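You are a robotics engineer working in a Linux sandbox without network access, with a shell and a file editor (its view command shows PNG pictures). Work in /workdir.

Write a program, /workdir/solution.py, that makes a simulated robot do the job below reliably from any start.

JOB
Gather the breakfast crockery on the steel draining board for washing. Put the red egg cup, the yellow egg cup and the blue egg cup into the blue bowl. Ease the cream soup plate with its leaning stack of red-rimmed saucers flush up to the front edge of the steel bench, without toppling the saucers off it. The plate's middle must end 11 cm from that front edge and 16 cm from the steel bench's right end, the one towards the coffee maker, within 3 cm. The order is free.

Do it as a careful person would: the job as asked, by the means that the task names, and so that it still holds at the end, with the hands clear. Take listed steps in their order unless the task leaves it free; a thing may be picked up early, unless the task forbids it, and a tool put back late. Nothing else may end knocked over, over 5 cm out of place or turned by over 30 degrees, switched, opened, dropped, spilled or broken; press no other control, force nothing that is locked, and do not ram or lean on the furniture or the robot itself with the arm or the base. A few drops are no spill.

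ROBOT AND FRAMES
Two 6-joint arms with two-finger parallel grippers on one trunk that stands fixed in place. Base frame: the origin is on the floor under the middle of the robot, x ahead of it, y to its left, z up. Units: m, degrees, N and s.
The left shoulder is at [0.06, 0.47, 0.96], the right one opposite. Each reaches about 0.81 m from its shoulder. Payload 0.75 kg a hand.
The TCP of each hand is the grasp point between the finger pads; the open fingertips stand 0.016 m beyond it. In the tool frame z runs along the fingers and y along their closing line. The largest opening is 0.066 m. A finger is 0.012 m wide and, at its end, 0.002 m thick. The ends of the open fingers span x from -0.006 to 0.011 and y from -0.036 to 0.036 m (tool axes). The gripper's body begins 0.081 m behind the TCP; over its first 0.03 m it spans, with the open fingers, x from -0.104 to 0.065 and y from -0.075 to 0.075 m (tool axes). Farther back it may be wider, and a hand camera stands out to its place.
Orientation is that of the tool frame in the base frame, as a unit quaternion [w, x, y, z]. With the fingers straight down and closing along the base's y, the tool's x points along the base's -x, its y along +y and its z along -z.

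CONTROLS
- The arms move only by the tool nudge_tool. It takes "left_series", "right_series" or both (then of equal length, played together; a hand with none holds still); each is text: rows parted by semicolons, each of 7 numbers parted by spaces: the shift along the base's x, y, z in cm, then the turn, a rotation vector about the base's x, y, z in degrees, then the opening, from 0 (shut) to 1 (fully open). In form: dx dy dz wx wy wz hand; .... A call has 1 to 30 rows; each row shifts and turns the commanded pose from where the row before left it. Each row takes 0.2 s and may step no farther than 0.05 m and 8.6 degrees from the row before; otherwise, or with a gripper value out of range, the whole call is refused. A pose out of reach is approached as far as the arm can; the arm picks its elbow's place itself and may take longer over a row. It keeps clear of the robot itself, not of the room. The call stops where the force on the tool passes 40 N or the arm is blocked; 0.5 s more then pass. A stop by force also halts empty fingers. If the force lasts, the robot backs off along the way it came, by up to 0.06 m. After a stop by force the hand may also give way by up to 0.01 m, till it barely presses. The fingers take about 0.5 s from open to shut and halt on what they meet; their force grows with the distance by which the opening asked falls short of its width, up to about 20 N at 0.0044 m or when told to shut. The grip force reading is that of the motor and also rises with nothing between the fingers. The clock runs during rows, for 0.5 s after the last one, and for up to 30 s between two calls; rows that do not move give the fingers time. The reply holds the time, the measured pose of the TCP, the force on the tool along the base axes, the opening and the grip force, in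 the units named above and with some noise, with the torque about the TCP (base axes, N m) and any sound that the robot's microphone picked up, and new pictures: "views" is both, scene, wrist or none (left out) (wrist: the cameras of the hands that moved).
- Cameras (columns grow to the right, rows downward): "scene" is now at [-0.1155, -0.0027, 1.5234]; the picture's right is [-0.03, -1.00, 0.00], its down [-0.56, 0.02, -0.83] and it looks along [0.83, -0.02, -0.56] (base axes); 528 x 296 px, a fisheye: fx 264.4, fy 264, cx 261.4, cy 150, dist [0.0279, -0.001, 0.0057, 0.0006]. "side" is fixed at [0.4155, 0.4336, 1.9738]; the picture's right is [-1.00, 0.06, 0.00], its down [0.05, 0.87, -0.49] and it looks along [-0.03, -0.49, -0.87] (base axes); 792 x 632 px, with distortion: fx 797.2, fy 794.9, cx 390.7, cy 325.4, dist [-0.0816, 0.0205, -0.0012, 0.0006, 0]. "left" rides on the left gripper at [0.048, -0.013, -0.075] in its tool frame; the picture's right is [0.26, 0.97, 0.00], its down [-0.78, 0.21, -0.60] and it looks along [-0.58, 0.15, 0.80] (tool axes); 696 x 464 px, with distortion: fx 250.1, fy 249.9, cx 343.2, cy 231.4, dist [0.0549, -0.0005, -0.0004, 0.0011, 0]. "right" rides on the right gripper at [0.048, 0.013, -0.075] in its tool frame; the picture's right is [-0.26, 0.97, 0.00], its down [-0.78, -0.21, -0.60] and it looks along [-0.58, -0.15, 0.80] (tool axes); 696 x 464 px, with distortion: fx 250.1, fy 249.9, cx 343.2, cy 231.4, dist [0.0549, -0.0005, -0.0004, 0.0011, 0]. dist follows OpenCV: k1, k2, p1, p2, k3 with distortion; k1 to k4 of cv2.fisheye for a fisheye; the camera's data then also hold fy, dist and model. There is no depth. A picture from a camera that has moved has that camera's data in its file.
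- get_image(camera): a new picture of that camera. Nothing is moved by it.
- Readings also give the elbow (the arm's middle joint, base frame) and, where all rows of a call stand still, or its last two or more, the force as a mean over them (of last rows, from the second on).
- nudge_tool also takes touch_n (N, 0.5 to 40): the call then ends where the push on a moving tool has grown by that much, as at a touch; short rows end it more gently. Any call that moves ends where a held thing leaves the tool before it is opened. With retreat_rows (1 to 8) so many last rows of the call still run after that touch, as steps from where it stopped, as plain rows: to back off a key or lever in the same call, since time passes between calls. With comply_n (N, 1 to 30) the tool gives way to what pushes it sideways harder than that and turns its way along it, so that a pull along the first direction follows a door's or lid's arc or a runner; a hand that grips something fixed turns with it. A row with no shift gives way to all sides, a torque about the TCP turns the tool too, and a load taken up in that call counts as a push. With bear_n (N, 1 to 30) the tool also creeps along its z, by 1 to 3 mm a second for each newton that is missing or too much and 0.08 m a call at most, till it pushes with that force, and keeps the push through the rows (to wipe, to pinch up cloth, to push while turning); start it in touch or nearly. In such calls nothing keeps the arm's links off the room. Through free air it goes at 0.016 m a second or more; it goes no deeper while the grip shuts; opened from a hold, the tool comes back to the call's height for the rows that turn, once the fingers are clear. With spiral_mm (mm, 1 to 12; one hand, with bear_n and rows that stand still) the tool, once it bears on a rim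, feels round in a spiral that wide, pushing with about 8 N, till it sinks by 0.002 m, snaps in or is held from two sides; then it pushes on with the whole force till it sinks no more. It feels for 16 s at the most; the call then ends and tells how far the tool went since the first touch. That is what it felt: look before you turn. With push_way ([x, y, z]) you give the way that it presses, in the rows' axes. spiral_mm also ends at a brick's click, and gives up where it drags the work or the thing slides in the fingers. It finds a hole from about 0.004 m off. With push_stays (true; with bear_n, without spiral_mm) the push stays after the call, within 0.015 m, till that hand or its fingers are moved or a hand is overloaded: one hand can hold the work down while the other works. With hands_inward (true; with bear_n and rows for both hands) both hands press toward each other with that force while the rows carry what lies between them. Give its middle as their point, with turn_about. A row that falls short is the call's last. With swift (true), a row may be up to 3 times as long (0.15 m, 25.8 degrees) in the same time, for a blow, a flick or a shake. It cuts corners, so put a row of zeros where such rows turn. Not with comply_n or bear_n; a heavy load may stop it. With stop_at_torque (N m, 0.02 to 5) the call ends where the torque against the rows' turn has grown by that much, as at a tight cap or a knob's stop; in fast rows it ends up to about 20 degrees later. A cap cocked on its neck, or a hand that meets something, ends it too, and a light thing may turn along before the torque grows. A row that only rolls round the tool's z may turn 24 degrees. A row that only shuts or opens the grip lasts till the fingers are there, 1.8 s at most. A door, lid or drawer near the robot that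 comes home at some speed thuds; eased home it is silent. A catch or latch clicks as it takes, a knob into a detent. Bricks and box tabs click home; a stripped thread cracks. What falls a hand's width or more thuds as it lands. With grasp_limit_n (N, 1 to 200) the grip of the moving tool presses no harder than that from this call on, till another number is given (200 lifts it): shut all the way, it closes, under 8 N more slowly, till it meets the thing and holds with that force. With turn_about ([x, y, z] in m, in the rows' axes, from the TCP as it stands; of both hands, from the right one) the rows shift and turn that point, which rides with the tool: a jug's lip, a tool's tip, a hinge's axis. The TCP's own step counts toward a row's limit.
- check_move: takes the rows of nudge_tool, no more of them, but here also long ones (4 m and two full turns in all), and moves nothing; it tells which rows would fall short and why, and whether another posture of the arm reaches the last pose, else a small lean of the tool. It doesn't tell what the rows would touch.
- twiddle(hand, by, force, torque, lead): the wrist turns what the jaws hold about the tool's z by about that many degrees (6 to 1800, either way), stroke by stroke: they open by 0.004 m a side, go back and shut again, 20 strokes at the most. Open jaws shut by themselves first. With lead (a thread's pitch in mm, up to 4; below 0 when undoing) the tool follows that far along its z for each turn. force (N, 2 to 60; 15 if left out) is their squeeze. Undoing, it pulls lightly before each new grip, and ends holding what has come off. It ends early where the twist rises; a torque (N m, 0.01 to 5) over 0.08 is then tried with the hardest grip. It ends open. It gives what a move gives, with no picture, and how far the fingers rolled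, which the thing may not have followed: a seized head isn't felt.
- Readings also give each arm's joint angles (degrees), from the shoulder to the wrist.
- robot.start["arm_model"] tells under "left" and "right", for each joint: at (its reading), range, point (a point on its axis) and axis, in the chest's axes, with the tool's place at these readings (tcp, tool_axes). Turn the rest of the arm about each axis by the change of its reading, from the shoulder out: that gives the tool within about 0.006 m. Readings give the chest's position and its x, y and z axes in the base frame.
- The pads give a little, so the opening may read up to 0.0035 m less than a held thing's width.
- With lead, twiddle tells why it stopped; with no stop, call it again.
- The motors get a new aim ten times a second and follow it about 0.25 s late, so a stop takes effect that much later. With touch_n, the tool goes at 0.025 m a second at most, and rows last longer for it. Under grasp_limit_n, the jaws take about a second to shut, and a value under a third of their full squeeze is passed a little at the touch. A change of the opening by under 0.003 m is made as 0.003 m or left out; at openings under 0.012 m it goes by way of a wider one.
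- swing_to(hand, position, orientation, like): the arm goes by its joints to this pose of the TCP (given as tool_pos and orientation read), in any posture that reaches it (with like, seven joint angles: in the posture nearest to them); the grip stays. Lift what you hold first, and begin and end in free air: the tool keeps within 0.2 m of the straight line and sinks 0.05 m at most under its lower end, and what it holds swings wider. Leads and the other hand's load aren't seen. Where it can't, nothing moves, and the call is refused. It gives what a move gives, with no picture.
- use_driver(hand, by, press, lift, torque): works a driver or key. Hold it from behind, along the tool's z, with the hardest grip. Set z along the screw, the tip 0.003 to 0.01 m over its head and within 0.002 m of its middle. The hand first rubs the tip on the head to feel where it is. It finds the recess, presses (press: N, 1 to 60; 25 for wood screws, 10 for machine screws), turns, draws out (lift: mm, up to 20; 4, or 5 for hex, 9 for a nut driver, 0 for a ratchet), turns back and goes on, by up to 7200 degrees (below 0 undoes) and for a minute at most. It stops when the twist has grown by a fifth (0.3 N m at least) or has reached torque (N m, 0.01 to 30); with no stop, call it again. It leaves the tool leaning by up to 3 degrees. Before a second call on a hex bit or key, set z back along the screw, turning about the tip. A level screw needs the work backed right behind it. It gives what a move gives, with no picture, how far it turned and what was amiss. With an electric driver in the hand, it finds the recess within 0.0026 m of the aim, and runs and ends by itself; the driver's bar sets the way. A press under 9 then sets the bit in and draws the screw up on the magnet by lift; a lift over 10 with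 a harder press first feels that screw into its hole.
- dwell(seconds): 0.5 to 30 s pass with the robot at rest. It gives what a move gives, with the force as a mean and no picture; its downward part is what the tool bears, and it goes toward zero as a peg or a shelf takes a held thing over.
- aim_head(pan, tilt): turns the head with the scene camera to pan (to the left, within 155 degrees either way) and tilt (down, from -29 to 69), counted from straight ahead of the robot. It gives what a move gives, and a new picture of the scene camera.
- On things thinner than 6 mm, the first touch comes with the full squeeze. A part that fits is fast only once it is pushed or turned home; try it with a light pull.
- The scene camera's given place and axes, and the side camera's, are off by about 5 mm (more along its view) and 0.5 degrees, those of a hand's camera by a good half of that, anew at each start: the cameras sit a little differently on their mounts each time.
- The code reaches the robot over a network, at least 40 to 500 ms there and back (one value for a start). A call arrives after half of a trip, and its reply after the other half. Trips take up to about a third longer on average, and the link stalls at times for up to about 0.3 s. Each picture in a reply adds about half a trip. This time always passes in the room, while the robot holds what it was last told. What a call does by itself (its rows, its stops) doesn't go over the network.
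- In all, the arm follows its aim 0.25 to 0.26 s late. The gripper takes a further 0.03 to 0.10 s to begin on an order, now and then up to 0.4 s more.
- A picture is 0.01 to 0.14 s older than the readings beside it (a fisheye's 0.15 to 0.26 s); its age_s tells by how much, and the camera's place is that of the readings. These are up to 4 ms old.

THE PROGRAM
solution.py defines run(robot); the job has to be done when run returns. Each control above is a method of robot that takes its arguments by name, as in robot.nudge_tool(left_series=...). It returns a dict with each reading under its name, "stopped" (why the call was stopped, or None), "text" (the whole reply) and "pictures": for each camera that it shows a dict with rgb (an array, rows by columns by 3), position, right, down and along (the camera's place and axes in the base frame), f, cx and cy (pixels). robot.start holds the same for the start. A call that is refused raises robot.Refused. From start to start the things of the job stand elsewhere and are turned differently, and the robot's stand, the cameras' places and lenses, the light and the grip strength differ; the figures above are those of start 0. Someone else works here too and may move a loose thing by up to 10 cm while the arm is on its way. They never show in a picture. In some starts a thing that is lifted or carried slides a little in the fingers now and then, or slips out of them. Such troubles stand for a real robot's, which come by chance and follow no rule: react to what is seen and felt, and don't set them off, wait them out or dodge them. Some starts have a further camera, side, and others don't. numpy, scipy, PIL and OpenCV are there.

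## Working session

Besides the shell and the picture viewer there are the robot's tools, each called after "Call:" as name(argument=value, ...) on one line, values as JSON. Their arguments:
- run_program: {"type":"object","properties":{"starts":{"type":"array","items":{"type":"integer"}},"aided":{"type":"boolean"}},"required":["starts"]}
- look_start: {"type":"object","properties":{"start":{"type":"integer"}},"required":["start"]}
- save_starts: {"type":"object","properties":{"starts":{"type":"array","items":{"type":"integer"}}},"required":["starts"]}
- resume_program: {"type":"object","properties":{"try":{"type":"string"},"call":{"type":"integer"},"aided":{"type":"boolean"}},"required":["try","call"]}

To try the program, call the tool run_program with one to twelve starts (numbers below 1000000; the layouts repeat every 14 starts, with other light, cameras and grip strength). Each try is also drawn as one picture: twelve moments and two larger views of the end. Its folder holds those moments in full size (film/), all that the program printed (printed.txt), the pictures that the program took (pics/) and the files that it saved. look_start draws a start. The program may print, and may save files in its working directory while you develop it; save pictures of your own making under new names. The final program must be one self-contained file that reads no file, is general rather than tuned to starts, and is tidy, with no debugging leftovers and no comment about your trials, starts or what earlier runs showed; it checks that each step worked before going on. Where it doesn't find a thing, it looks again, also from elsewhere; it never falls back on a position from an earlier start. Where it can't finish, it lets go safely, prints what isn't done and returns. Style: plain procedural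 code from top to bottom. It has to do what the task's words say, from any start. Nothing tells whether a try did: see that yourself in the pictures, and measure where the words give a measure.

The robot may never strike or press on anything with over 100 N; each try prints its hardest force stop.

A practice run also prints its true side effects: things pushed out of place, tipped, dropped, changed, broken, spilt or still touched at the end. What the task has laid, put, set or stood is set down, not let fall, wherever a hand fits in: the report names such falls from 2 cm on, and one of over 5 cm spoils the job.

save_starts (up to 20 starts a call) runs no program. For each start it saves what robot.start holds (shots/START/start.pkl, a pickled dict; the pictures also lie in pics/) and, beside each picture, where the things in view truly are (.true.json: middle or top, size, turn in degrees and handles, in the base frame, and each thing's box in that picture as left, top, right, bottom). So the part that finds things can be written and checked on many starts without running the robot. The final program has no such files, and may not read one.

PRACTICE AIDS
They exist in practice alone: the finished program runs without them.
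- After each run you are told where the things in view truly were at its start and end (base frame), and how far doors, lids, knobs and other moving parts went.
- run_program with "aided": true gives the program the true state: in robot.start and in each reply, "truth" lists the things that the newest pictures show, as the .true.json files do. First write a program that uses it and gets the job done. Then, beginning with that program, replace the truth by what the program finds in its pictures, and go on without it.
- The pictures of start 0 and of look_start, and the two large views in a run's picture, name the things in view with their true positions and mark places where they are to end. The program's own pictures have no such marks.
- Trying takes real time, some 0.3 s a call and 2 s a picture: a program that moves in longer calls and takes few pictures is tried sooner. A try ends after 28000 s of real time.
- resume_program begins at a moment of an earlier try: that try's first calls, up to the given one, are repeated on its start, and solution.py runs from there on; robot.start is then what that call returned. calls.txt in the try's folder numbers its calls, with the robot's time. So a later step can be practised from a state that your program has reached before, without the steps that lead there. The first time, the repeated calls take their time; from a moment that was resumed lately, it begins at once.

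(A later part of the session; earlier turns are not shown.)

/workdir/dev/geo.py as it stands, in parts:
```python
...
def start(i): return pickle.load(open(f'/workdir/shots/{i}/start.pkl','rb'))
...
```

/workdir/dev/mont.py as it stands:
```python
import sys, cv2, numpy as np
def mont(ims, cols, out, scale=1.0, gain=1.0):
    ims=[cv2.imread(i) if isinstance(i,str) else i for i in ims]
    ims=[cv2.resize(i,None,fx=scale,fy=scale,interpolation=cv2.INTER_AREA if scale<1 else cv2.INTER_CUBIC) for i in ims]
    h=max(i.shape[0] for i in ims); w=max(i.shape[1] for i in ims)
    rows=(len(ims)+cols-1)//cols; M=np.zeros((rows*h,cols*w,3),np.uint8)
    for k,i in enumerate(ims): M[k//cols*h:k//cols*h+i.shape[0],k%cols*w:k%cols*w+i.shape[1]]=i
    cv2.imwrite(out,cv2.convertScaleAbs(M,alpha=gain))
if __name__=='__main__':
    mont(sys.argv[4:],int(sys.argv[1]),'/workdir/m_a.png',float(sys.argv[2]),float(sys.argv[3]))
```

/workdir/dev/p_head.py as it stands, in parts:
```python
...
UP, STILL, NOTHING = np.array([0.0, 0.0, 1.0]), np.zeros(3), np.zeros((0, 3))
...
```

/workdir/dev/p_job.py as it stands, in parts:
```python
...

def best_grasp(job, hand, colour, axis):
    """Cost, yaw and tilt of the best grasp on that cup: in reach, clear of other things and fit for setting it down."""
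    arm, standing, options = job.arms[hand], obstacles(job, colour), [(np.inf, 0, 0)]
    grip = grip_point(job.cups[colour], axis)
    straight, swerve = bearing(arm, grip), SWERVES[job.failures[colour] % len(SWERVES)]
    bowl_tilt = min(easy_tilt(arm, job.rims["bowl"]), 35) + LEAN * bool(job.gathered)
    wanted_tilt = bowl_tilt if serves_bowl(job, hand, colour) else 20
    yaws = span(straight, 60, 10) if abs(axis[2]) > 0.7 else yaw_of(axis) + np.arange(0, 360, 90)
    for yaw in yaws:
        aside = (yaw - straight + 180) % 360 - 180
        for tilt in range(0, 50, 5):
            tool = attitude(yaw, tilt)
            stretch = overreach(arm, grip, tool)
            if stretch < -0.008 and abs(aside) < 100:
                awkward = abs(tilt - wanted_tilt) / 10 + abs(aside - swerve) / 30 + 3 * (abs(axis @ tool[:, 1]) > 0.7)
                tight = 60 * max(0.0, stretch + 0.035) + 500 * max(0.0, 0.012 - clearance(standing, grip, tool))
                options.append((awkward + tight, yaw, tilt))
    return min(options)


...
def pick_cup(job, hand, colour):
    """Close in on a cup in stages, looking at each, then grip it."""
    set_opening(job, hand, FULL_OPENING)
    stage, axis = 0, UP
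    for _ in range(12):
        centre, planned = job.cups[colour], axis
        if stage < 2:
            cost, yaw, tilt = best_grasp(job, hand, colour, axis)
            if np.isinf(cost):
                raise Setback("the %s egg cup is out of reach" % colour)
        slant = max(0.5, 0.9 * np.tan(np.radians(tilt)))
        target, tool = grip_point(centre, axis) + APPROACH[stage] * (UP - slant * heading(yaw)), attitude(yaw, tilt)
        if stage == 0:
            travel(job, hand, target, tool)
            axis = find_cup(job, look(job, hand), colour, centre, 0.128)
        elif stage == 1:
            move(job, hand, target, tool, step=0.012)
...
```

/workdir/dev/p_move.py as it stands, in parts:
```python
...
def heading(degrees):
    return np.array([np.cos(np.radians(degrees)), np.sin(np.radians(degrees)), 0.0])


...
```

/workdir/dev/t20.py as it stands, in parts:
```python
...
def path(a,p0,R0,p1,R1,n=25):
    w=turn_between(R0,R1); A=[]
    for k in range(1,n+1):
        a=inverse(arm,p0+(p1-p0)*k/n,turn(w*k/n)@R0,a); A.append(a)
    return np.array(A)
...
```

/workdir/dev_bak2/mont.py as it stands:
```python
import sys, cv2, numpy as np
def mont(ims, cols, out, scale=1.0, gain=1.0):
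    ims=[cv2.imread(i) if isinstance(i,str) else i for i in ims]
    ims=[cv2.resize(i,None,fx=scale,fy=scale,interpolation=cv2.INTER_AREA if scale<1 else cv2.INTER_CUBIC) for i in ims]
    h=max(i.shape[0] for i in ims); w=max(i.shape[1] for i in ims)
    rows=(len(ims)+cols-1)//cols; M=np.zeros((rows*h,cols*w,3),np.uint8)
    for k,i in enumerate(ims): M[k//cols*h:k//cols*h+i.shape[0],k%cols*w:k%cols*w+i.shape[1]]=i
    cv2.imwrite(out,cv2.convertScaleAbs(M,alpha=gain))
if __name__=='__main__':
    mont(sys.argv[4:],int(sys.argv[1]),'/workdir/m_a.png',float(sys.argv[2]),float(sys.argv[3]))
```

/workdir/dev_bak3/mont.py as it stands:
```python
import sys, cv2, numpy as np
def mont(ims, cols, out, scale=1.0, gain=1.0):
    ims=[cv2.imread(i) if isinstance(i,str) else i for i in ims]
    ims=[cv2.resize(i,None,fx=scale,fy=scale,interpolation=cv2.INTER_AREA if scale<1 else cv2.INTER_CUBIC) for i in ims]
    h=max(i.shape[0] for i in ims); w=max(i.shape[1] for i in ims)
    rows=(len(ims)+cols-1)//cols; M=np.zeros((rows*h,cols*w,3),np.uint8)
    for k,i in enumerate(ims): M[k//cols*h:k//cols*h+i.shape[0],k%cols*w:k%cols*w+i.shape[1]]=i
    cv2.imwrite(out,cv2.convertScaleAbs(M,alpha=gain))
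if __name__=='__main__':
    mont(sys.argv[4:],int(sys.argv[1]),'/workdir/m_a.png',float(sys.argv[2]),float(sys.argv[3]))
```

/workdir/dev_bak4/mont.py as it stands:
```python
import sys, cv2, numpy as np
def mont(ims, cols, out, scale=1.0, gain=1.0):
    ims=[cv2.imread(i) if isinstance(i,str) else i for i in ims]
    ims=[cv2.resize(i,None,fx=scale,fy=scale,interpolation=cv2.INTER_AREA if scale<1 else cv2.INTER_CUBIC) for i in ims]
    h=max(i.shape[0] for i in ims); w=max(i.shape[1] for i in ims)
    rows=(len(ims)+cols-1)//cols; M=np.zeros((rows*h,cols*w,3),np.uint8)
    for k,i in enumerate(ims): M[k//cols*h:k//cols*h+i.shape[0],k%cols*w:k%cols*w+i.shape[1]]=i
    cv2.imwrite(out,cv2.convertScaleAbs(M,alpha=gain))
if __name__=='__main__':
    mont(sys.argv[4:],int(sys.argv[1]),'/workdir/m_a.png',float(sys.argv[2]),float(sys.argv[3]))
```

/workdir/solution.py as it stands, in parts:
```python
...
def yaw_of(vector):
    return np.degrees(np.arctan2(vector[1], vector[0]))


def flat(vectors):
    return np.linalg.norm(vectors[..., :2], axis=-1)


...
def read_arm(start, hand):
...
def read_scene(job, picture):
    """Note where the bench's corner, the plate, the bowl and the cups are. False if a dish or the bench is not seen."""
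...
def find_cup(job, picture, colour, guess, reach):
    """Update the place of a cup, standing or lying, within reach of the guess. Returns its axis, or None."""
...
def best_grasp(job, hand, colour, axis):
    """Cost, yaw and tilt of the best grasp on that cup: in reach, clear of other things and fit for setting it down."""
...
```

View /workdir/runs/025_start124/film.png

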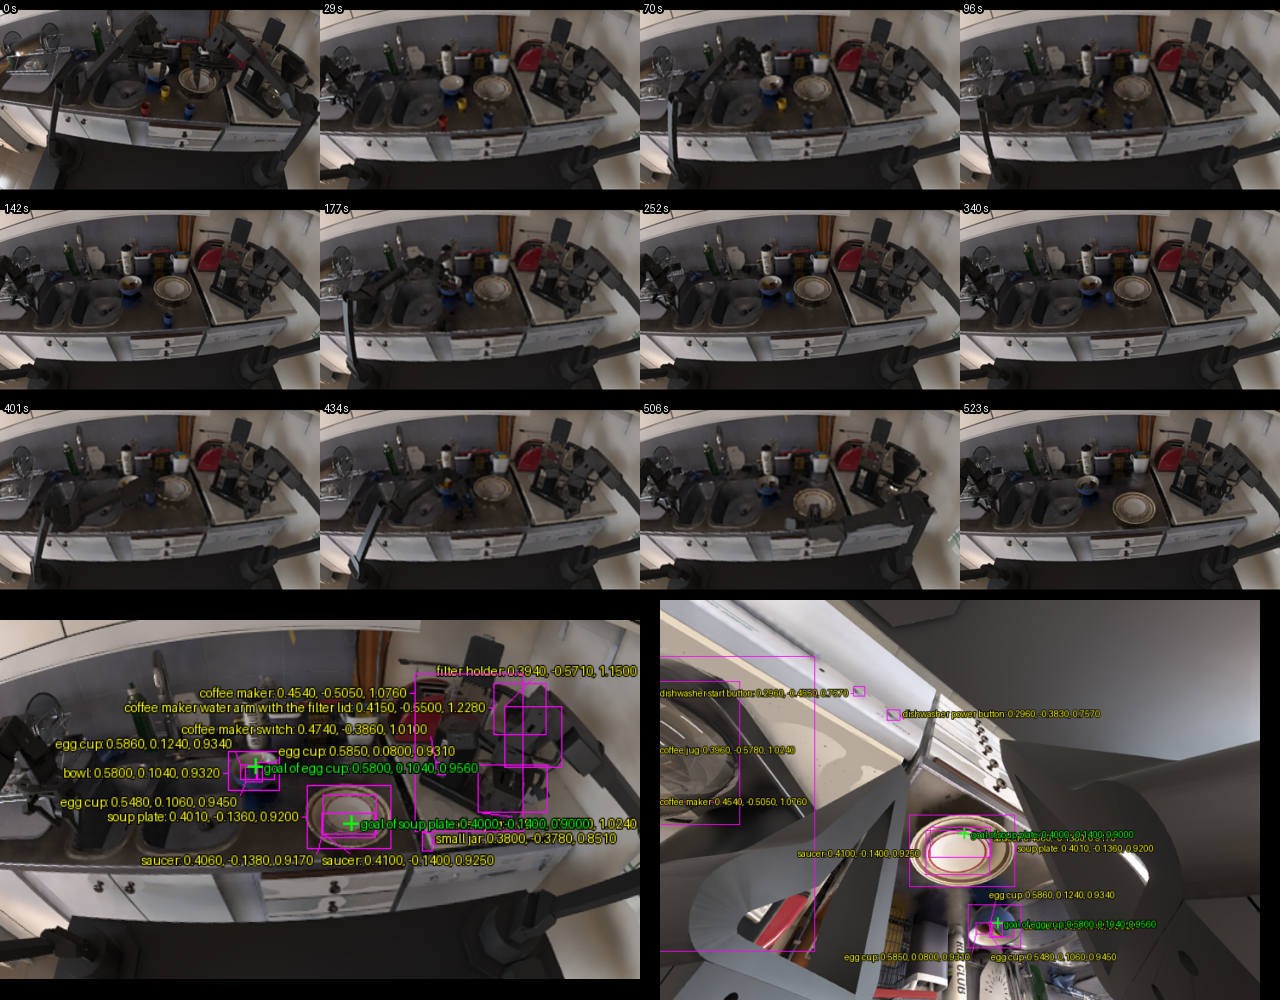

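```bash
cd /workdir/dev; cat t28.py; ls ../runs/025_start124/pics/*.png | xargs -n1 basename | tr '\n' ' '; echo; sed -n 100,260p ../runs/025_start124/calls.txt | cut -c1-170
```

```text
import sys,glob
import numpy as np,cv2
from mont import mont
ims=[]
for a in sys.argv[3:]:
    run,ks=a.split(':')
    for k in ks.split(','):
        f=[f for f in glob.glob(f'/workdir/runs/{run}/pics/{int(k):03d}_*.png') if not f.endswith('side.png')][0]; im=cv2.imread(f)
        im=im[30:380,130:570] if 'scene' not in f else cv2.resize(cv2.convertScaleAbs(im[40:215,160:380],alpha=1.5),None,fx=2,fy=2,interpolation=cv2.INTER_CUBIC)
        im=im.copy(); cv2.putText(im,f'{run}:{k}',(3,22),0,0.7,(0,255,255),2); ims.append(im)
mont(ims,int(sys.argv[1]),'/workdir/m_a.png',float(sys.argv[2]))
000_left.png 000_right.png 000_scene.png 000_side.png 004_scene.png 005_scene.png 007_left.png 010_left.png 016_left.png 021_scene.png 022_scene.png 026_left.png 028_left.png 035_left.png 040_left.png 043_left.png 053_left.png 059_scene.png 060_scene.png 062_left.png 065_left.png 067_left.png 073_left.png 075_left.png 091_left.png 096_scene.png 097_scene.png 099_left.png 102_left.png 105_left.png 111_scene.png 112_scene.png 115_left.png 118_left.png 122_left.png 126_left.png 128_left.png 132_left.png 137_left.png 140_left.png 144_left.png 147_left.png 150_left.png 155_left.png 158_scene.png 159_scene.png 161_left.png 163_left.png 166_left.png 171_left.png 175_left.png 179_left.png 181_left.png 187_left.png 189_left.png 193_left.png 196_left.png 201_left.png 205_scene.png 206_scene.png 209_left.png 211_left.png 216_left.png 219_left.png 221_left.png 224_left.png 227_left.png 230_left.png 232_left.png 235_left.png 237_left.png 241_left.png 243_scene.png 244_scene.png 246_left.png 248_left.png 250_left.png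 255_left.png 257_left.png 263_left.png 265_left.png 279_left.png 283_scene.png 284_scene.png 286_right.png 288_right.png 309_scene.png 310_scene.png 
100 184.9 s get_image
101 186.9 s nudge_tool
102 191.1 s nudge_tool
103 191.2 s get_image
104 196.4 s nudge_tool
105 196.6 s get_image
106 198.6 s nudge_tool
107 203.2 s nudge_tool
108 203.3 s get_image
109 208.9 s nudge_tool
110 210.1 s nudge_tool
111 211.1 s nudge_tool
112 211.2 s get_image
113 213.2 s nudge_tool
114 217.7 s nudge_tool
115 217.8 s get_image
116 222.8 s nudge_tool
117 223.8 s nudge_tool
118 223.9 s get_image
119 225.9 s nudge_tool
120 230.4 s nudge_tool
121 230.5 s get_image
122 236.3 s nudge_tool
123 236.4 s get_image
124 238.4 s nudge_tool
125 239.4 s nudge_tool
126 240.5 s nudge_tool
127 245.3 s nudge_tool
128 245.4 s get_image
129 250.7 s nudge_tool
130 252.0 s aim_head
131 252.1 s get_image
132 257.7 s nudge_tool
133 257.8 s get_image
134 261.8 s nudge_tool
135 261.9 s get_image
136 267.7 s nudge_tool
137 267.8 s get_image
138 269.8 s nudge_tool
139 270.9 s nudge_tool
140 272.0 s nudge_tool
141 276.8 s nudge_tool
142 276.9 s get_image
143 282.6 s nudge_tool
144 283.7 s nudge_tool
145 283.8 s get_image
146 285.6 s nudge_tool
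147 290.5 s nudge_tool
148 291.3 s nudge_tool
149 291.4 s get_image
150 297.0 s nudge_tool
151 297.1 s get_image
152 298.9 s nudge_tool
153 303.7 s nudge_tool
154 304.6 s nudge_tool
155 305.5 s nudge_tool
156 305.6 s get_image
157 310.8 s nudge_tool
158 310.9 s get_image
159 312.6 s nudge_tool
160 317.1 s nudge_tool
161 317.2 s get_image
162 322.8 s nudge_tool
163 323.8 s nudge_tool
164 323.9 s get_image
165 325.9 s nudge_tool
166 331.0 s nudge_tool
167 331.8 s nudge_tool
168 332.6 s nudge_tool
169 332.7 s get_image
170 337.9 s nudge_tool
171 338.7 s nudge_tool
172 339.9 s aim_head
173 340.0 s get_image
174 345.6 s nudge_tool
175 346.4 s nudge_tool
176 346.5 s get_image
177 350.4 s nudge_tool
178 350.5 s get_image
179 356.2 s nudge_tool
180 357.4 s nudge_tool
181 358.6 s nudge_tool
182 358.7 s get_image
183 360.5 s nudge_tool
184 365.3 s nudge_tool
185 365.4 s get_image
186 370.6 s nudge_tool
187 370.7 s get_image
188 372.7 s nudge_tool
189 373.7 s nudge_tool
190 373.8 s get_image
191 379.3 s nudge_tool
192 379.4 s get_image
193 380.9 s nudge_tool
194 382.2 s nudge_tool
195 382.3 s get_image
196 387.3 s nudge_tool
197 387.4 s get_image
198 389.2 s nudge_tool
199 393.6 s nudge_tool
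200 393.7 s get_image
201 398.9 s nudge_tool
202 399.2 s get_image
203 401.2 s nudge_tool
204 405.7 s nudge_tool
205 405.8 s get_image
206 411.0 s nudge_tool
207 412.1 s aim_head
208 412.3 s get_image
209 417.6 s nudge_tool
210 417.7 s get_image
211 421.7 s nudge_tool
212 421.8 s get_image
213 424.4 s nudge_tool
214 424.5 s get_image
215 427.0 s nudge_tool
216 428.0 s nudge_tool
217 429.1 s nudge_tool
218 430.1 s nudge_tool
219 430.2 s get_image
220 431.5 s nudge_tool
221 431.6 s get_image
222 434.3 s nudge_tool
223 436.6 s nudge_tool
224 439.4 s nudge_tool
225 440.2 s nudge_tool
226 440.4 s get_image
227 443.7 s nudge_tool
228 443.8 s get_image
229 446.7 s nudge_tool
230 447.7 s nudge_tool
231 448.6 s nudge_tool
232 449.7 s nudge_tool
233 450.6 s nudge_tool
234 451.6 s nudge_tool
235 452.4 s nudge_tool
236 454.1 s nudge_tool
237 455.5 s nudge_tool
238 457.6 s nudge_tool
239 464.2 s nudge_tool
240 465.9 s nudge_tool
241 466.0 s get_image
242 472.7 s nudge_tool
243 474.3 s nudge_tool
244 478.7 s nudge_tool
245 479.8 s aim_head
246 479.9 s get_image
247 484.7 s nudge_tool
248 484.8 s get_image
249 488.0 s nudge_tool
250 488.1 s get_image
251 491.5 s nudge_tool
252 493.3 s nudge_tool
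253 494.3 s nudge_tool
254 495.4 s nudge_tool
255 497.0 s nudge_tool
256 499.2 s nudge_tool
257 501.4 s nudge_tool
258 503.7 s nudge_tool
259 505.9 s nudge_tool
260 508.2 s nudge_tool
```

```bash
cd /workdir/dev; python t28.py 4 0.85 025_start124:112,115,118,122,126,128,132,137,140,144,147,150,155,161,163,166
```

```text
(no output)
```

View /workdir/m_a.png

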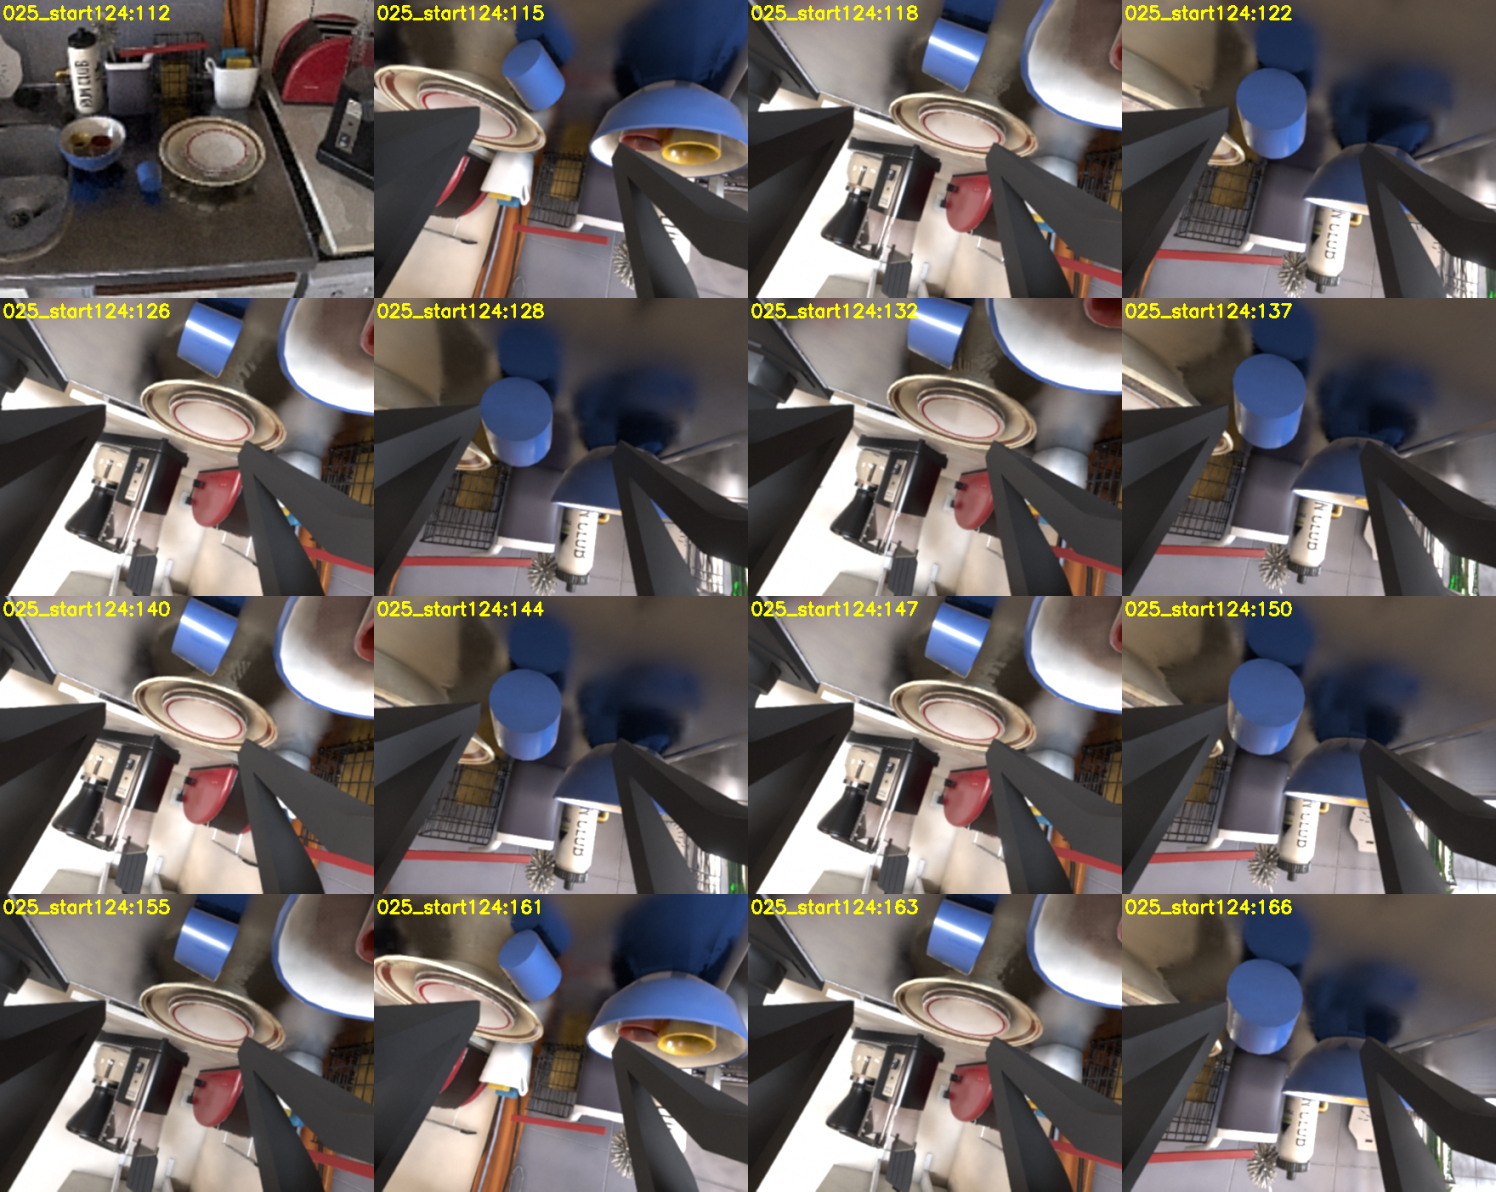

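```bash
cd /workdir/dev; cat mk.sh; cat hook.py; cat hook_drop.py; cat ../runs/025_start124/pics/118_left.json; cat c.sh
```

```text
#!/bin/bash
cd /workdir/dev; cat p_head.py p_move.py p_see.py p_job.py "$@" > ../solution.py; python -m pyflakes ../solution.py 2>/dev/null; python -c "compile(open('../solution.py').read(),'s','exec')"; wc -l ../solution.py


# ---- development hooks
import pickle as _pk
np.set_printoptions(precision=0, suppress=True, linewidth=200)
_LOG = []; _T = {}; _V = open('verbose.txt', 'w')
def _say(*a): print(*a, file=_V, flush=True)
def _r(v): return (np.asarray(v, float) * 1000).round().astype(int)
def take_picture(job, camera):
    r = job.robot.get_image(camera=camera); p = r['pictures'][camera]
    _T['t'] = r.get('truth') or []; _T['n'] = len(_LOG)
    _LOG.append(dict(cam=camera, pic=p, truth=_T['t'], fits=[], now={k: v for k, v in job.now.items() if k not in ('truth', 'pictures', 'arm_model')}))
    _say('  look', _T['n'], camera, ' '.join('%s%s%s' % (t['name'][:3], _r(t['centre']), '/%d' % t['tilt'] if t.get('tilt') else '') for t in _T['t'] if t['name'] in ('egg cup', 'bowl', 'soup plate', 'saucer') ))
    return p
_look = look
def look(job, hand):
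    o = job.arms[hand].camera_offset; p = _look(job, hand); _LOG[-1]['pic'] = p; _LOG[-1]['skew'] = job.arms[hand].skew
    if o is not job.arms[hand].camera_offset: _say('    camera', hand, _r(job.arms[hand].camera_offset), 'skew', np.degrees(job.arms[hand].skew))
    return p
def _near(name, c):
    ts = [np.array(t['centre']) for t in _T['t'] if t['name'] == name]
    return _r(c - min(ts, key=lambda t: np.linalg.norm(t - c))) if ts else ''
_cfc = cup_from_close
def cup_from_close(picture, colour, centres, tips):
    x, m = _cfc(picture, colour, centres, tips)
    _LOG[-1]['fits'].append(('cup', colour, x, m))
    _say('    cup', colour, _r(x[:3]), np.degrees(x[3:]), '%.2f' % m, 'err', _near('egg cup', x[:3])); return x, m
_fd = fit_dish
def fit_dish(job, picture, dish):
    x, m = _fd(job, picture, dish)
    _LOG[-1]['fits'].append(('dish', dish.name, x, m))
    _say('    dish', dish.name, _r(x[:3]), np.degrees(x[3:]), '%.2f' % m, 'err', _near('bowl' if dish is BOWL else 'soup plate', x[:3] - UP * dish.height / 2)); return x, m
_pib = cup_in_bowl
def cup_in_bowl(picture, colour, rim):
    P = _pib(picture, colour, rim); _LOG[-1]['fits'].append(('cloud', colour, P + rim, 0))
    if len(P): _say('    patch', colour, len(P), _r(P.mean(axis=0)[:2]))
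    return P
_cfa = cup_from_afar
def cup_from_afar(picture, colour, places):
    x, m = _cfa(picture, colour, places); _T[colour] = round(float(m), 2); return x, m
_rs = read_scene
def read_scene(job, picture):
    ok = _rs(job, picture)
    _say('  scene', ok, _r(job.corner[:2]) if hasattr(job, 'corner') else None, {k: list(map(int, _r(v[:2]))) for k, v in {**job.rims, **job.cups}.items()}, [_T.get(c) for c in HUES], job.gathered, 'way', _r(plate_way(job)[:2]) if ok else ''); return ok
_st = stride
def stride(job, hand, position, tool, step):
    ok = _st(job, hand, position, tool, step); p, R = tool_pose(job, hand)
    _say('  %s t%.0f to' % (hand[0], job.now['time']), _r(position), 'tilt%.0f' % np.degrees(np.arccos(-tool[2, 2])), 'err', _r(p - position), 'F%.0f' % np.linalg.norm(job.now[hand + '_contact_force']), 'w%.1f' % (1000 * job.now[hand + '_grip_width']), job.now['stopped'] or '', job.now.get('sound') or '')
    if _T.get('spy') and hand == 'right' and job.arms[hand].opening == 0 and not job.arms[hand].load: look(job, hand)
    if job.now['stopped']: print('STOP', hand, job.now['time'], job.now['stopped'])
    return ok
_lw = lower
def lower(job, hand, position, tool):
    left = _lw(job, hand, position, tool); arm = job.arms[hand]
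    extra = '' if not arm.load else 'cup from rim %s aside %.0f' % (_r(position + tool @ arm.load.centre - job.rims['bowl']), (yaw_of(tool[:, 1]) - 90 - bearing(arm, position) + 180) % 360 - 180)
    _say('  lowered t%.0f' % job.now['time'], _r(position), 'err', _r(tool_pose(job, hand)[0] - position), extra); return left
def _wrap(name):
    f = globals()[name]
    def g(*a, **k):
        _say(name, *[x for x in a[1:] if isinstance(x, (str, int))])
        try: return f(*a, **k)
        except Setback as e: _say('  !!', e); raise
    globals()[name] = g
for _n in ('pick_cup', 'set_in_bowl', 'set_on_bench', 'slide_plate', 'let_go', 'search_cups'): _wrap(_n)
_run = run
def run(robot):
    if robot.start['time'] > 1:
        robot.start['pictures'] = {h: robot.get_image(camera=h)['pictures'][h] for h in PARKING}
    try: _run(robot)
    finally: _pk.dump(_LOG, open('log.pkl', 'wb'))


# ---- fault injection (practice only)
_send = send_rows; _F = {'done': set(), 'n': {}, 'rng': None}
def send_rows(job, hand, rows):
    arm = job.arms[hand]
    if _F['rng'] is None: _F['rng'] = np.random.default_rng(int(job.robot.start['pictures']['scene']['rgb'].sum()))
    if arm.load and arm.load.colour not in _F['done'] and len(rows) > 2:
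        c = arm.load.colour
        if c not in _F['n']: _F['n'][c] = _F['rng'].choice([0, 1, 1, 1, 1])
        if _F['n'][c] == 0:
            _F['done'].add(c); k = _F['rng'].integers(0, len(rows))
            text = ';'.join(' '.join('%.4f' % v for v in [*100 * s, *w, 0.76 if i >= k else 0]) for i, (s, w) in enumerate(rows))
            job.now = job.robot.nudge_tool(**{hand + '_series': text}, views='none')
            _say('  DROP', c, k, len(rows), _r(tool_pose(job, hand)[0]))
            return _send(job, hand, [(STILL, STILL)] * 6)
        _F['n'][c] -= 1
    return _send(job, hand, rows)
ROUNDS = 16
{"position": [0.4682, 0.1394, 1.0393], "right": [0.9604, 0.1822, -0.2108], "down": [0.2346, -0.1203, 0.9646], "along": [0.1504, -0.9759, -0.1583], "f": 250.1, "cx": 343.2, "cy": 231.4, "fy": 249.9, "dist": [0.0549, -0.0005, -0.0004, 0.0011, 0], "model": "radial", "age_s": 0.049}#!/bin/bash
# condensed log, lines a..b
sed -n "$2,$3p" /workdir/runs/$1/verbose.txt | grep -v 'to \[ 220  420\|to \[ 170 -330' | sed 's/sa\?u\[[^]]*\]\(\/[0-9]*\)\?//g;s/sou\[[^]]*\]//;s/  */ /g;s/\[ /[/g' | cut -c1-170
```

```bash
cd /workdir/dev; python t28.py 4 0.85 025_start124:5,22,60,97,112,159,206,244,246,248,250,255,257,263,265,279
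```

```text
(no output)
```

View /workdir/m_a.png

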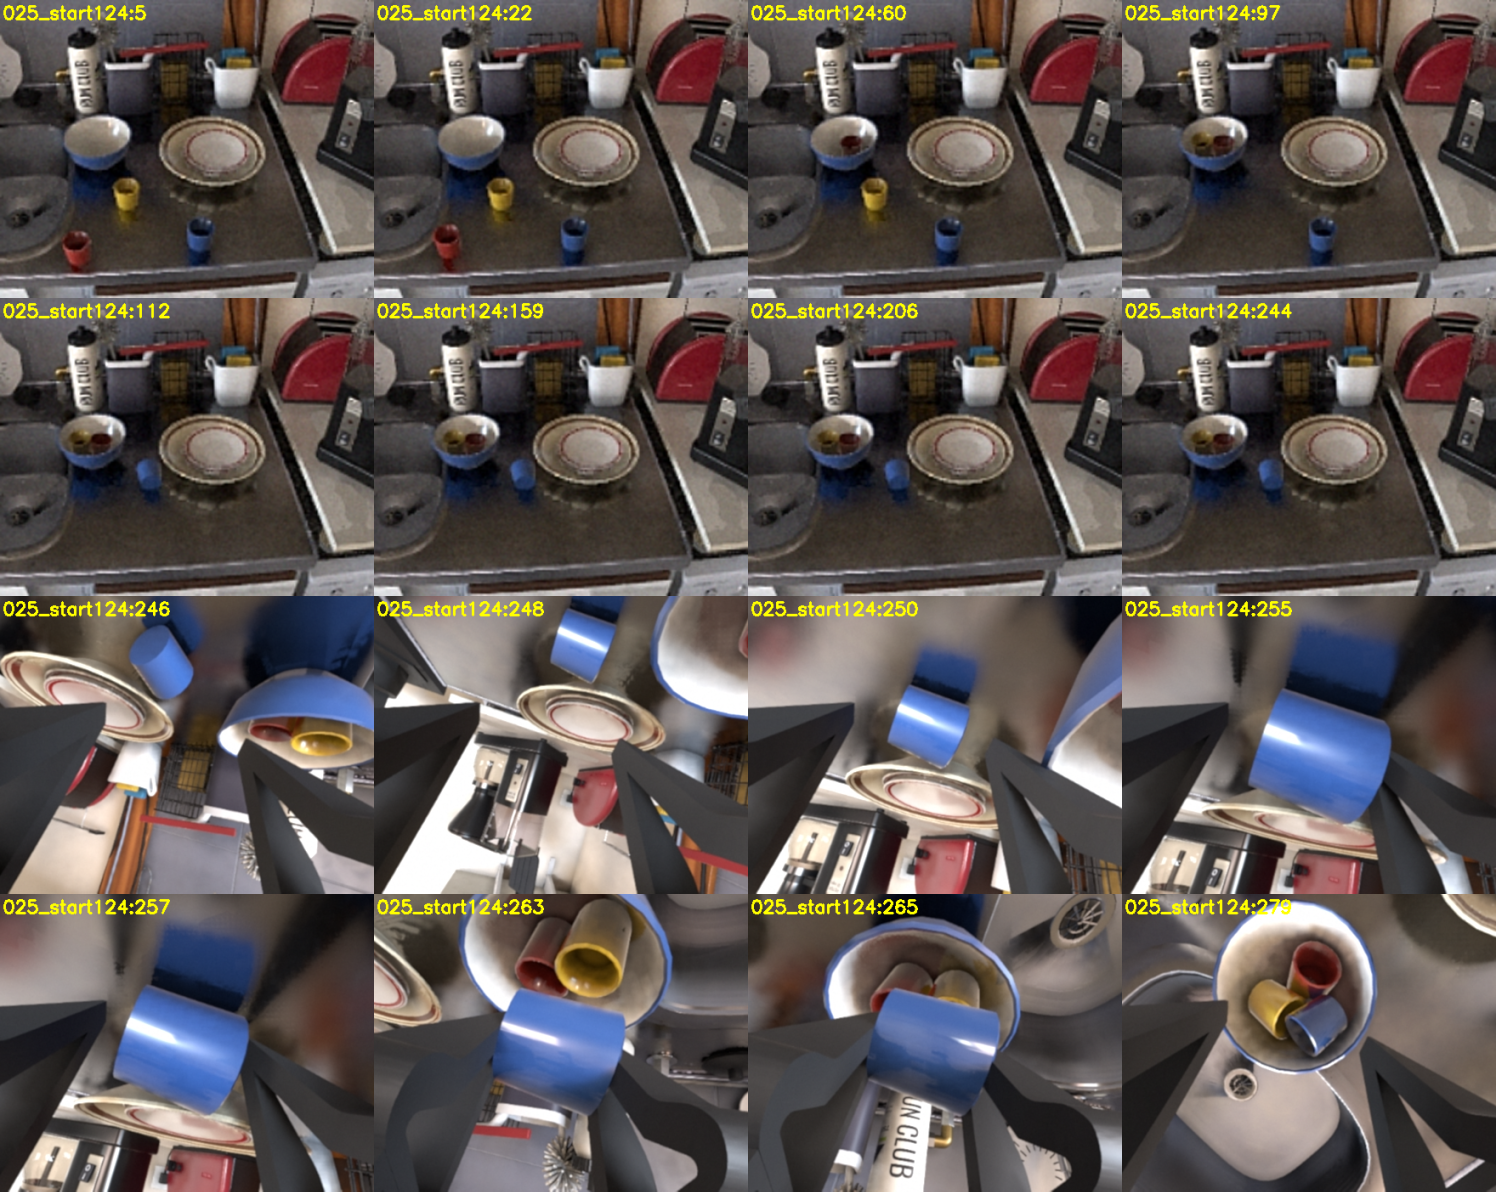

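```bash
cd /workdir/dev; ls ../shots | head -30 | tr '\n' ' '; cat > t40.py <<'E'
import sys,json,pickle,glob,cv2,numpy as np
sys.path.insert(0,'/workdir')
import solution as S
from types import SimpleNamespace
np.set_printoptions(precision=3,suppress=True)
D='/workdir/runs/025_start124/pics/'
def pic(n):
    f=[f for f in glob.glob(D+'%03d_*.json'%n) if 'side' not in f][0]
    j=json.load(open(f)); j={k:(np.array(v) if isinstance(v,list) else v) for k,v in j.items()}
    j['rgb']=cv2.imread(f[:-4]+'png')[...,::-1].copy(); return j
st=pickle.load(open(sorted(glob.glob('/workdir/shots/*/start.pkl'))[0],'rb'))
job=SimpleNamespace(now=st,arms={h:S.read_arm(st,h) for h in S.PARKING},rims={},cups={},gathered={'red','yellow'},filling=S.NOTHING,vacant=dict.fromkeys(S.HUES,S.NOTHING),failures=dict.fromkeys(S.HUES,0))
print(S.read_scene(job,pic(112)),job.rims,job.cups)
for n in (115,118,122,126,128,132,137):
    c=job.cups['blue']
    ax=S.find_cup(job,pic(n),'blue',c,0.128)
    print(n,job.cups['blue'],'shift %.3f'%S.flat(job.cups['blue']-c),'axis yaw %.0f z %.2f'%(S.yaw_of(ax),ax[2]),'-> cost %.2f yaw %.0f tilt %d'%S.best_grasp(job,'left','blue',ax))
E
python t40.py
```

```text
0 1 10 11 12 13 14 15 16 17 18 19 2 20 21 22 23 24 25 26 27 28 29 3 30 31 32 33 34 35 True {'plate': array([ 0.546, -0.142,  0.94 ]), 'bowl': array([0.578, 0.094, 0.963])} {'blue': array([ 0.496, -0.015,  0.92 ])}
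115 [ 0.486 -0.034  0.928] shift 0.021 axis yaw 0 z 0.13 -> cost 13.81 yaw 270 tilt 45
118 [ 0.49  -0.026  0.909] shift 0.009 axis yaw -5 z 0.03 -> cost 14.70 yaw -5 tilt 45
122 [ 0.541 -0.04   0.925] shift 0.053 axis yaw 176 z 0.12 -> cost inf yaw 0 tilt 0
126 [ 0.492 -0.026  0.909] shift 0.051 axis yaw -4 z 0.01 -> cost 15.41 yaw -4 tilt 45
128 [ 0.543 -0.039  0.925] shift 0.053 axis yaw -179 z 0.10 -> cost inf yaw 0 tilt 0
132 [ 0.493 -0.023  0.911] shift 0.052 axis yaw 2 z 0.11 -> cost 16.03 yaw 2 tilt 45
137 [ 0.486 -0.038  0.93 ] shift 0.017 axis yaw 1 z 0.11 -> cost 15.99 yaw 271 tilt 45
```

```bash
cd /workdir; cp -r dev dev_bak5; cd dev; python - <<'E'
s=open('p_job.py').read()
old='''def best_grasp(job, hand, colour, axis):
    """Cost, yaw and tilt of the best grasp on that cup: in reach, clear of other things and fit for setting it down."""
'''
new='''def best_grasp(job, hand, colour, axis, begun=None):
    """Cost, yaw and tilt of the best grasp on that cup: in reach, clear of other things and fit for setting it down.

    An approach that was begun at some yaw is not given up for a slightly better one from another side.
    """
'''
assert old in s; s=s.replace(old,new)
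old='''        aside = (yaw - straight + 180) % 360 - 180
'''
new='''        aside = (yaw - straight + 180) % 360 - 180
        detour = 10 * (begun is not None and heading(begun) @ heading(yaw) < 0.7)
'''
assert old in s; s=s.replace(old,new)
old='options.append((awkward + tight, yaw, tilt))'
new='options.append((awkward + tight + detour, yaw, tilt))'
assert old in s; s=s.replace(old,new)
old='''    stage, axis = 0, UP
'''
new='''    stage, axis, yaw = 0, UP, None
'''
assert old in s; s=s.replace(old,new)
old='cost, yaw, tilt = best_grasp(job, hand, colour, axis)\n'
new='cost, yaw, tilt = best_grasp(job, hand, colour, axis, yaw if stage else None)\n'
assert old in s; s=s.replace(old,new)
open('p_job.py','w').write(s)
E
./mk.sh hook.py; sed -n 86,99p ../runs/025_start124/calls.txt
```

```text
1158 ../solution.py
86 155.7 s nudge_tool
87 157.5 s nudge_tool
88 160.0 s nudge_tool
89 164.7 s nudge_tool
90 165.8 s aim_head
91 165.9 s get_image
92 168.9 s nudge_tool
93 173.2 s nudge_tool
94 173.3 s get_image
95 177.3 s nudge_tool
96 177.4 s get_image
97 182.7 s nudge_tool
98 183.7 s nudge_tool
99 184.8 s nudge_tool
```

Call:
resume_program(try="025_start124", call=90, aided=false)

```text
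start 124: the program ran to its end; ended at 582 s after 240 calls; force stops 0; side effects: bowl was pushed out of place; picture: runs/026_start124/film.png
truly, at the start (base frame, m): egg cup middle [0.345, -0.101, 0.92], turned -177.0 degrees; bowl middle [0.578, 0.078, 0.932], turned -78.0 degrees; egg cup middle [0.33, 0.105, 0.92], turned 120.0 degrees; egg cup middle [0.451, 0.021, 0.92], turned 72.0 degrees; soup plate middle [0.55, -0.15, 0.92], turned -90.0 degrees; steel draining board top [0.5, -0.08, 0.9], turned -90.0 degrees; coffee maker switch middle [0.474, -0.386, 1.01], turned to -0.0 degrees (shut 0.0, open 24.0); saucer middle [0.555, -0.161, 0.925], turned -90.0 degrees; saucer middle [0.55, -0.156, 0.916], turned -90.0 degrees; small jar middle [0.38, -0.378, 0.851], turned -90.0 degrees; pull-out bread board middle [0.541, -0.097, 0.836], slid to 0.0 (shut 0.0, open 0.32); coffee maker middle [0.454, -0.505, 1.076], turned -136.0 degrees
truly, at the end (base frame, m): egg cup middle [0.573, 0.08, 0.966], turned -102.0 degrees; bowl middle [0.582, 0.114, 0.932], turned -39.0 degrees; egg cup middle [0.602, 0.114, 0.929], turned 117.0 degrees; egg cup middle [0.561, 0.116, 0.934], turned 165.0 degrees; soup plate middle [0.401, -0.14, 0.92], turned -92.0 degrees; steel draining board top [0.5, -0.08, 0.9], turned -90.0 degrees; filter holder middle [0.394, -0.571, 1.15], turned -116.0 degrees; coffee maker water arm with the filter lid middle [0.415, -0.55, 1.228], turned to 0.0 degrees (shut 0.0, open 75.0); coffee maker switch middle [0.474, -0.386, 1.01], turned to -0.0 degrees (shut 0.0, open 24.0); coffee jug middle [0.396, -0.578, 1.024], turned -104.0 degrees; small jar middle [0.38, -0.378, 0.851], turned -90.0 degrees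; coffee maker middle [0.454, -0.505, 1.076], turned -136.0 degrees; saucer middle [0.411, -0.146, 0.925], turned -85.0 degrees; saucer middle [0.406, -0.143, 0.916], turned -86.0 degrees; dishwasher power button middle [0.296, -0.383, 0.757], slid to -0.0 (shut 0.0, open 0.004); dishwasher start button middle [0.296, -0.455, 0.757], slid to -0.0 (shut 0.0, open 0.004)
truly, parts that move: coffee maker switch turns from 0 (shut) to 24 (open) degrees: -0 at the start, -0 to -0 on the way, -0 at the end; pull-out bread board slides from 0 (shut) to 320 (open) mm: 0 at the start, 0 to 0 on the way, 0 at the end; coffee maker water arm with the filter lid turns from 0 (shut) to 75 (open) degrees: 0 at the start, 0 to 0 on the way, 0 at the end; dishwasher power button slides from 0 (shut) to 4 (open) mm: -0 at the start, -0 to -0 on the way, -0 at the end; dishwasher start button slides from 0 (shut) to 4 (open) mm: -0 at the start, -0 to -0 on the way, -0 at the end; top sink bench drawer slides from 0 (shut) to 380 (open) mm: 0 at the start, 0 to 0 on the way, 0 at the end; second sink bench drawer slides from 0 (shut) to 380 (open) mm: 0 at the start, 0 to 0 on the way, 0 at the end; tap spout turns from -50 (shut) to 50 (open) degrees: 18 at the start, 18 to 18 on the way, 18 at the end
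Setback: the blue egg cup has changed its place
Setback: the blue egg cup has changed its place
Setback: the blue egg cup is not where it was
Setback: the blue egg cup is not where it was
Setback: the blue egg cup is not where it was
Setback: the blue egg cup is not where it was
Setback: the blue egg cup is not where it was
Setback: the blue egg cup is not where it was
Done.
```

```bash
cd /workdir/dev; wc -l ../runs/026_start124/verbose.txt; ./c.sh 026_start124 1 150
```

```text
348 ../runs/026_start124/verbose.txt
 look 0 scene 
 scene True [287 -287] {'plate': [546, -142], 'bowl': [578, 93], 'blue': [496, -16]} [0.03, 0.15, 0.53] set() way [-148 15]
 look 1 scene 
 scene True [287 -289] {'plate': [547, -144], 'bowl': [579, 91], 'blue': [495, -18]} [0.03, 0.17, 0.57] set() way [-149 14]
 look 2 scene 
 scene True [285 -286] {'plate': [545, -141], 'bowl': [576, 96], 'blue': [492, -13]} [0.03, 0.14, 0.56] set() way [-149 13]
search_cups
 l t178 to [538 124 1069] tilt30 err [-3 3 -15] F21 w65.8 
 l t179 to [538 124 1069] tilt30 err [3 -4 0] F26 w65.8 
 l t186 to [538 124 1069] tilt30 err [-2 -1 21] F16 w65.8 
 l t188 to [538 124 1069] tilt30 err [3 -4 -23] F28 w65.8 
 look 3 left 
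 camera left [0 3 -2] skew [0. 0. 0.]
 l t195 to [538 124 1069] tilt30 err [-2 4 27] F28 w65.8 
 l t196 to [538 124 1069] tilt30 err [4 -3 -23] F30 w65.8 
 dish bowl [578 86 965] [-4. -2.] 0.59 err 
 patch red 1 [2 -17]
 patch yellow 1 [0 26]
pick_cup left blue
 l t205 to [421 43 1036] tilt45 err [-5 3 -11] F15 w65.8 
 look 4 left 
 camera left [-2 3 -3] skew [0. 0. 0.]
 cup blue [486 -30 932] [8. 31.] 0.48 err 
 cup blue [487 -31 932] [83. 1.] 0.65 err 
 l t209 to [485 59 1038] tilt45 err [0 -1 -3] F21 w65.8 
 look 5 left 
 camera left [-2 3 -2] skew [0. 0. 0.]
 cup blue [494 -34 908] [3. -24.] 0.33 err 
 cup blue [494 -24 913] [89. -7.] 0.63 err 
 l t212 to [497 21 969] tilt45 err [0 -1 -1] F23 w65.6 
 look 6 left 
 cup blue [492 -26 915] [82. 6.] 0.59 err 
 l t215 to [492 -26 931] tilt45 err [1 -3 -4] F26 w65.8 
 lowered t219 [492 -26 921] err [-2 -7 1] 
 look 7 left 
 cup blue [488 -26 918] [67. 27.] 0.29 err 
 cup blue [443 -142 904] [-11. -8.] 0.17 err 
 cup blue [551 -91 932] [-51. 74.] 0.42 err 
 !! the blue egg cup has changed its place
 l t222 to [485 -28 1025] tilt45 err [8 4 -15] F27 w65.8 
 l t224 to [485 -28 1025] tilt45 err [3 -1 -15] F7 w65.8 
 l t225 to [485 -28 1025] tilt45 err [0 -2 -4] F32 w65.8 
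 look 8 scene 
 scene True [290 -290] {'plate': [547, -142], 'bowl': [584, 93], 'blue': [495, -14]} [0.1, 0.12, 0.58] {'yellow', 'red'} way [-147 12]
pick_cup left blue
 l t236 to [435 52 1036] tilt45 err [-6 1 -6] F15 w65.8 
 look 9 left 
 camera left [-1 4 -2] skew [0. 0. 0.]
 cup blue [519 -48 910] [-13. -29.] 0.36 err 
 cup blue [490 -28 928] [84. -1.] 0.71 err 
 l t240 to [491 62 1034] tilt45 err [4 -1 -4] F23 w65.8 
 look 10 left 
 camera left [-2 3 -2] skew [0. 0. 0.]
 cup blue [493 -28 912] [2. -26.] 0.36 err 
 cup blue [496 -21 915] [82. 7.] 0.75 err 
 l t244 to [493 17 971] tilt40 err [0 -4 -6] F18 w65.4 
 look 11 left 
 cup blue [494 -22 920] [75. 14.] 0.61 err 
 l t246 to [494 -22 936] tilt40 err [1 0 -14] F22 w65.8 
 lowered t246 [494 -22 926] err [1 0 -4] 
 look 12 left 
 cup blue [486 -24 920] [86. -13.] 0.31 err 
 cup blue [497 -36 919] [-13. -7.] 0.23 err 
 cup blue [627 -7 935] [-81. 48.] 0.59 err 
 !! the blue egg cup has changed its place
 l t249 to [493 -19 1025] tilt39 err [4 -1 -16] F29 w65.8 
 l t250 to [493 -19 1025] tilt39 err [2 -1 -15] F32 w65.8 
 l t251 to [493 -19 1025] tilt39 err [-1 0 -2] F34 w65.8 
 look 13 scene 
 scene True [290 -289] {'plate': [547, -142], 'bowl': [586, 103], 'blue': [495, -15]} [0.12, 0.18, 0.59] {'yellow', 'red'} way [-147 13]
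pick_cup left blue
 l t263 to [435 52 1036] tilt45 err [-4 1 -11] F16 w65.8 
 look 14 left 
 cup blue [520 -51 910] [-13. -27.] 0.34 err 
 cup blue [490 -28 929] [84. -1.] 0.69 err 
 l t267 to [491 62 1035] tilt45 err [0 1 -4] F22 w65.8 
 look 15 left 
 cup blue [493 -29 911] [1. -28.] 0.39 err 
 cup blue [496 -21 915] [81. 7.] 0.76 err 
 l t270 to [493 17 971] tilt40 err [-2 1 -7] F22 w65.8 
 look 16 left 
 cup blue [493 -21 920] [76. 15.] 0.62 err 
 l t272 to [493 -21 936] tilt40 err [-3 -5 0] F25 w65.4 
 lowered t276 [493 -21 926] err [-1 -6 -3] 
 look 17 left 
 cup blue [486 -26 920] [87. -13.] 0.31 err 
 cup blue [499 -36 920] [-11. -6.] 0.23 err 
 cup blue [505 -39 922] [-35. 82.] 0.42 err 
 l t279 to [492 -27 1025] tilt40 err [5 2 -11] F29 w65.8 
 l t280 to [480 18 1028] tilt35 err [3 -1 -6] F29 w65.8 
 look 18 left 
 cup blue [498 -34 915] [10. 9.] 0.25 err 
 cup blue [496 -25 922] [82. 3.] 0.68 err 
 l t283 to [492 65 1028] tilt45 err [1 2 4] F12 w65.8 
 look 19 left 
 cup blue [493 -32 908] [2. -24.] 0.36 err 
 cup blue [496 -19 916] [80. 8.] 0.78 err 
 l t286 to [492 18 972] tilt40 err [-1 4 -4] F23 w65.8 
 look 20 left 
 cup blue [493 -21 920] [76. 15.] 0.61 err 
 l t289 to [493 -21 936] tilt40 err [-1 0 -1] F25 w65.8 
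 lowered t291 [493 -21 926] err [2 -2 1] 
 look 21 left 
 cup blue [487 -25 920] [85. -10.] 0.33 err 
 cup blue [504 -41 916] [-5. -0.] 0.19 err 
 cup blue [502 -38 922] [-33. 79.] 0.39 err 
 !! the blue egg cup is not where it was
 l t294 to [495 -23 1025] tilt40 err [0 -2 -3] F30 w65.8 
 look 22 scene 
 scene True [287 -287] {'plate': [547, -142], 'bowl': [585, 114], 'blue': [463, -15]} [0.09, 0.13, 0.31] {'yellow', 'red'} way [-150 15]
pick_cup left blue
 l t306 to [463 61 1036] tilt40 err [-5 3 -14] F20 w65.8 
 l t307 to [463 61 1036] tilt40 err [0 -1 0] F22 w65.8 
 look 23 left 
 cup blue [497 -35 910] [2. 15.] 0.30 err 
 cup blue [495 -19 920] [-97. -0.] 0.68 err 
 l t309 to [495 56 1026] tilt40 err [1 1 -1] F24 w65.8 
 look 24 left 
 cup blue [492 -36 908] [8. 15.] 0.31 err 
 cup blue [496 -22 916] [81. 7.] 0.78 err 
 l t311 to [493 10 972] tilt35 err [0 0 -2] F25 w65.8 
 look 25 left 
 cup blue [494 -22 922] [76. 13.] 0.59 err 
 l t314 to [494 -22 938] tilt35 err [2 1 -4] F29 w65.8 
 lowered t316 [494 -22 928] err [2 -1 0] 
 look 26 left 
 cup blue [494 -23 923] [70. 21.] 0.34 err 
 cup blue [499 -37 919] [-10. -13.] 0.24 err 
 cup blue [495 -29 922] [-34. 76.] 0.27 err 
 !! the blue egg cup is not where it was
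 l t319 to [487 -13 1025] tilt35 err [4 -3 -5] F19 w65.8 
 look 27 scene 
 scene True [290 -289] {'plate': [547, -142], 'bowl': [585, 114]} [0.09, 0.15, 0.3] {'yellow', 'red'} way [-147 13]
 look 28 scene 
 scene True [287 -290] {'plate': [548, -144], 'bowl': [586, 112], 'blue': [461, -18]} [0.1, 0.18, 0.32] {'yellow', 'red'} way [-149 14]
pick_cup left blue
 l t334 to [413 40 1036] tilt40 err [-3 0 -14] F16 w65.8 
 l t334 to [413 40 1036] tilt40 err [-2 -3 -7] F10 w65.8 
 look 29 left 
 cup blue [538 -58 901] [-16. -11.] 0.26 err 
 cup blue [491 -29 931] [83. 1.] 0.72 err 
 l t338 to [491 47 1037] tilt40 err [3 2 -5] F25 w65.8 
 look 30 left 
 cup blue [492 -35 909] [8. 14.] 0.31 err 
 cup blue [497 -22 917] [80. 9.] 0.79 err 
```

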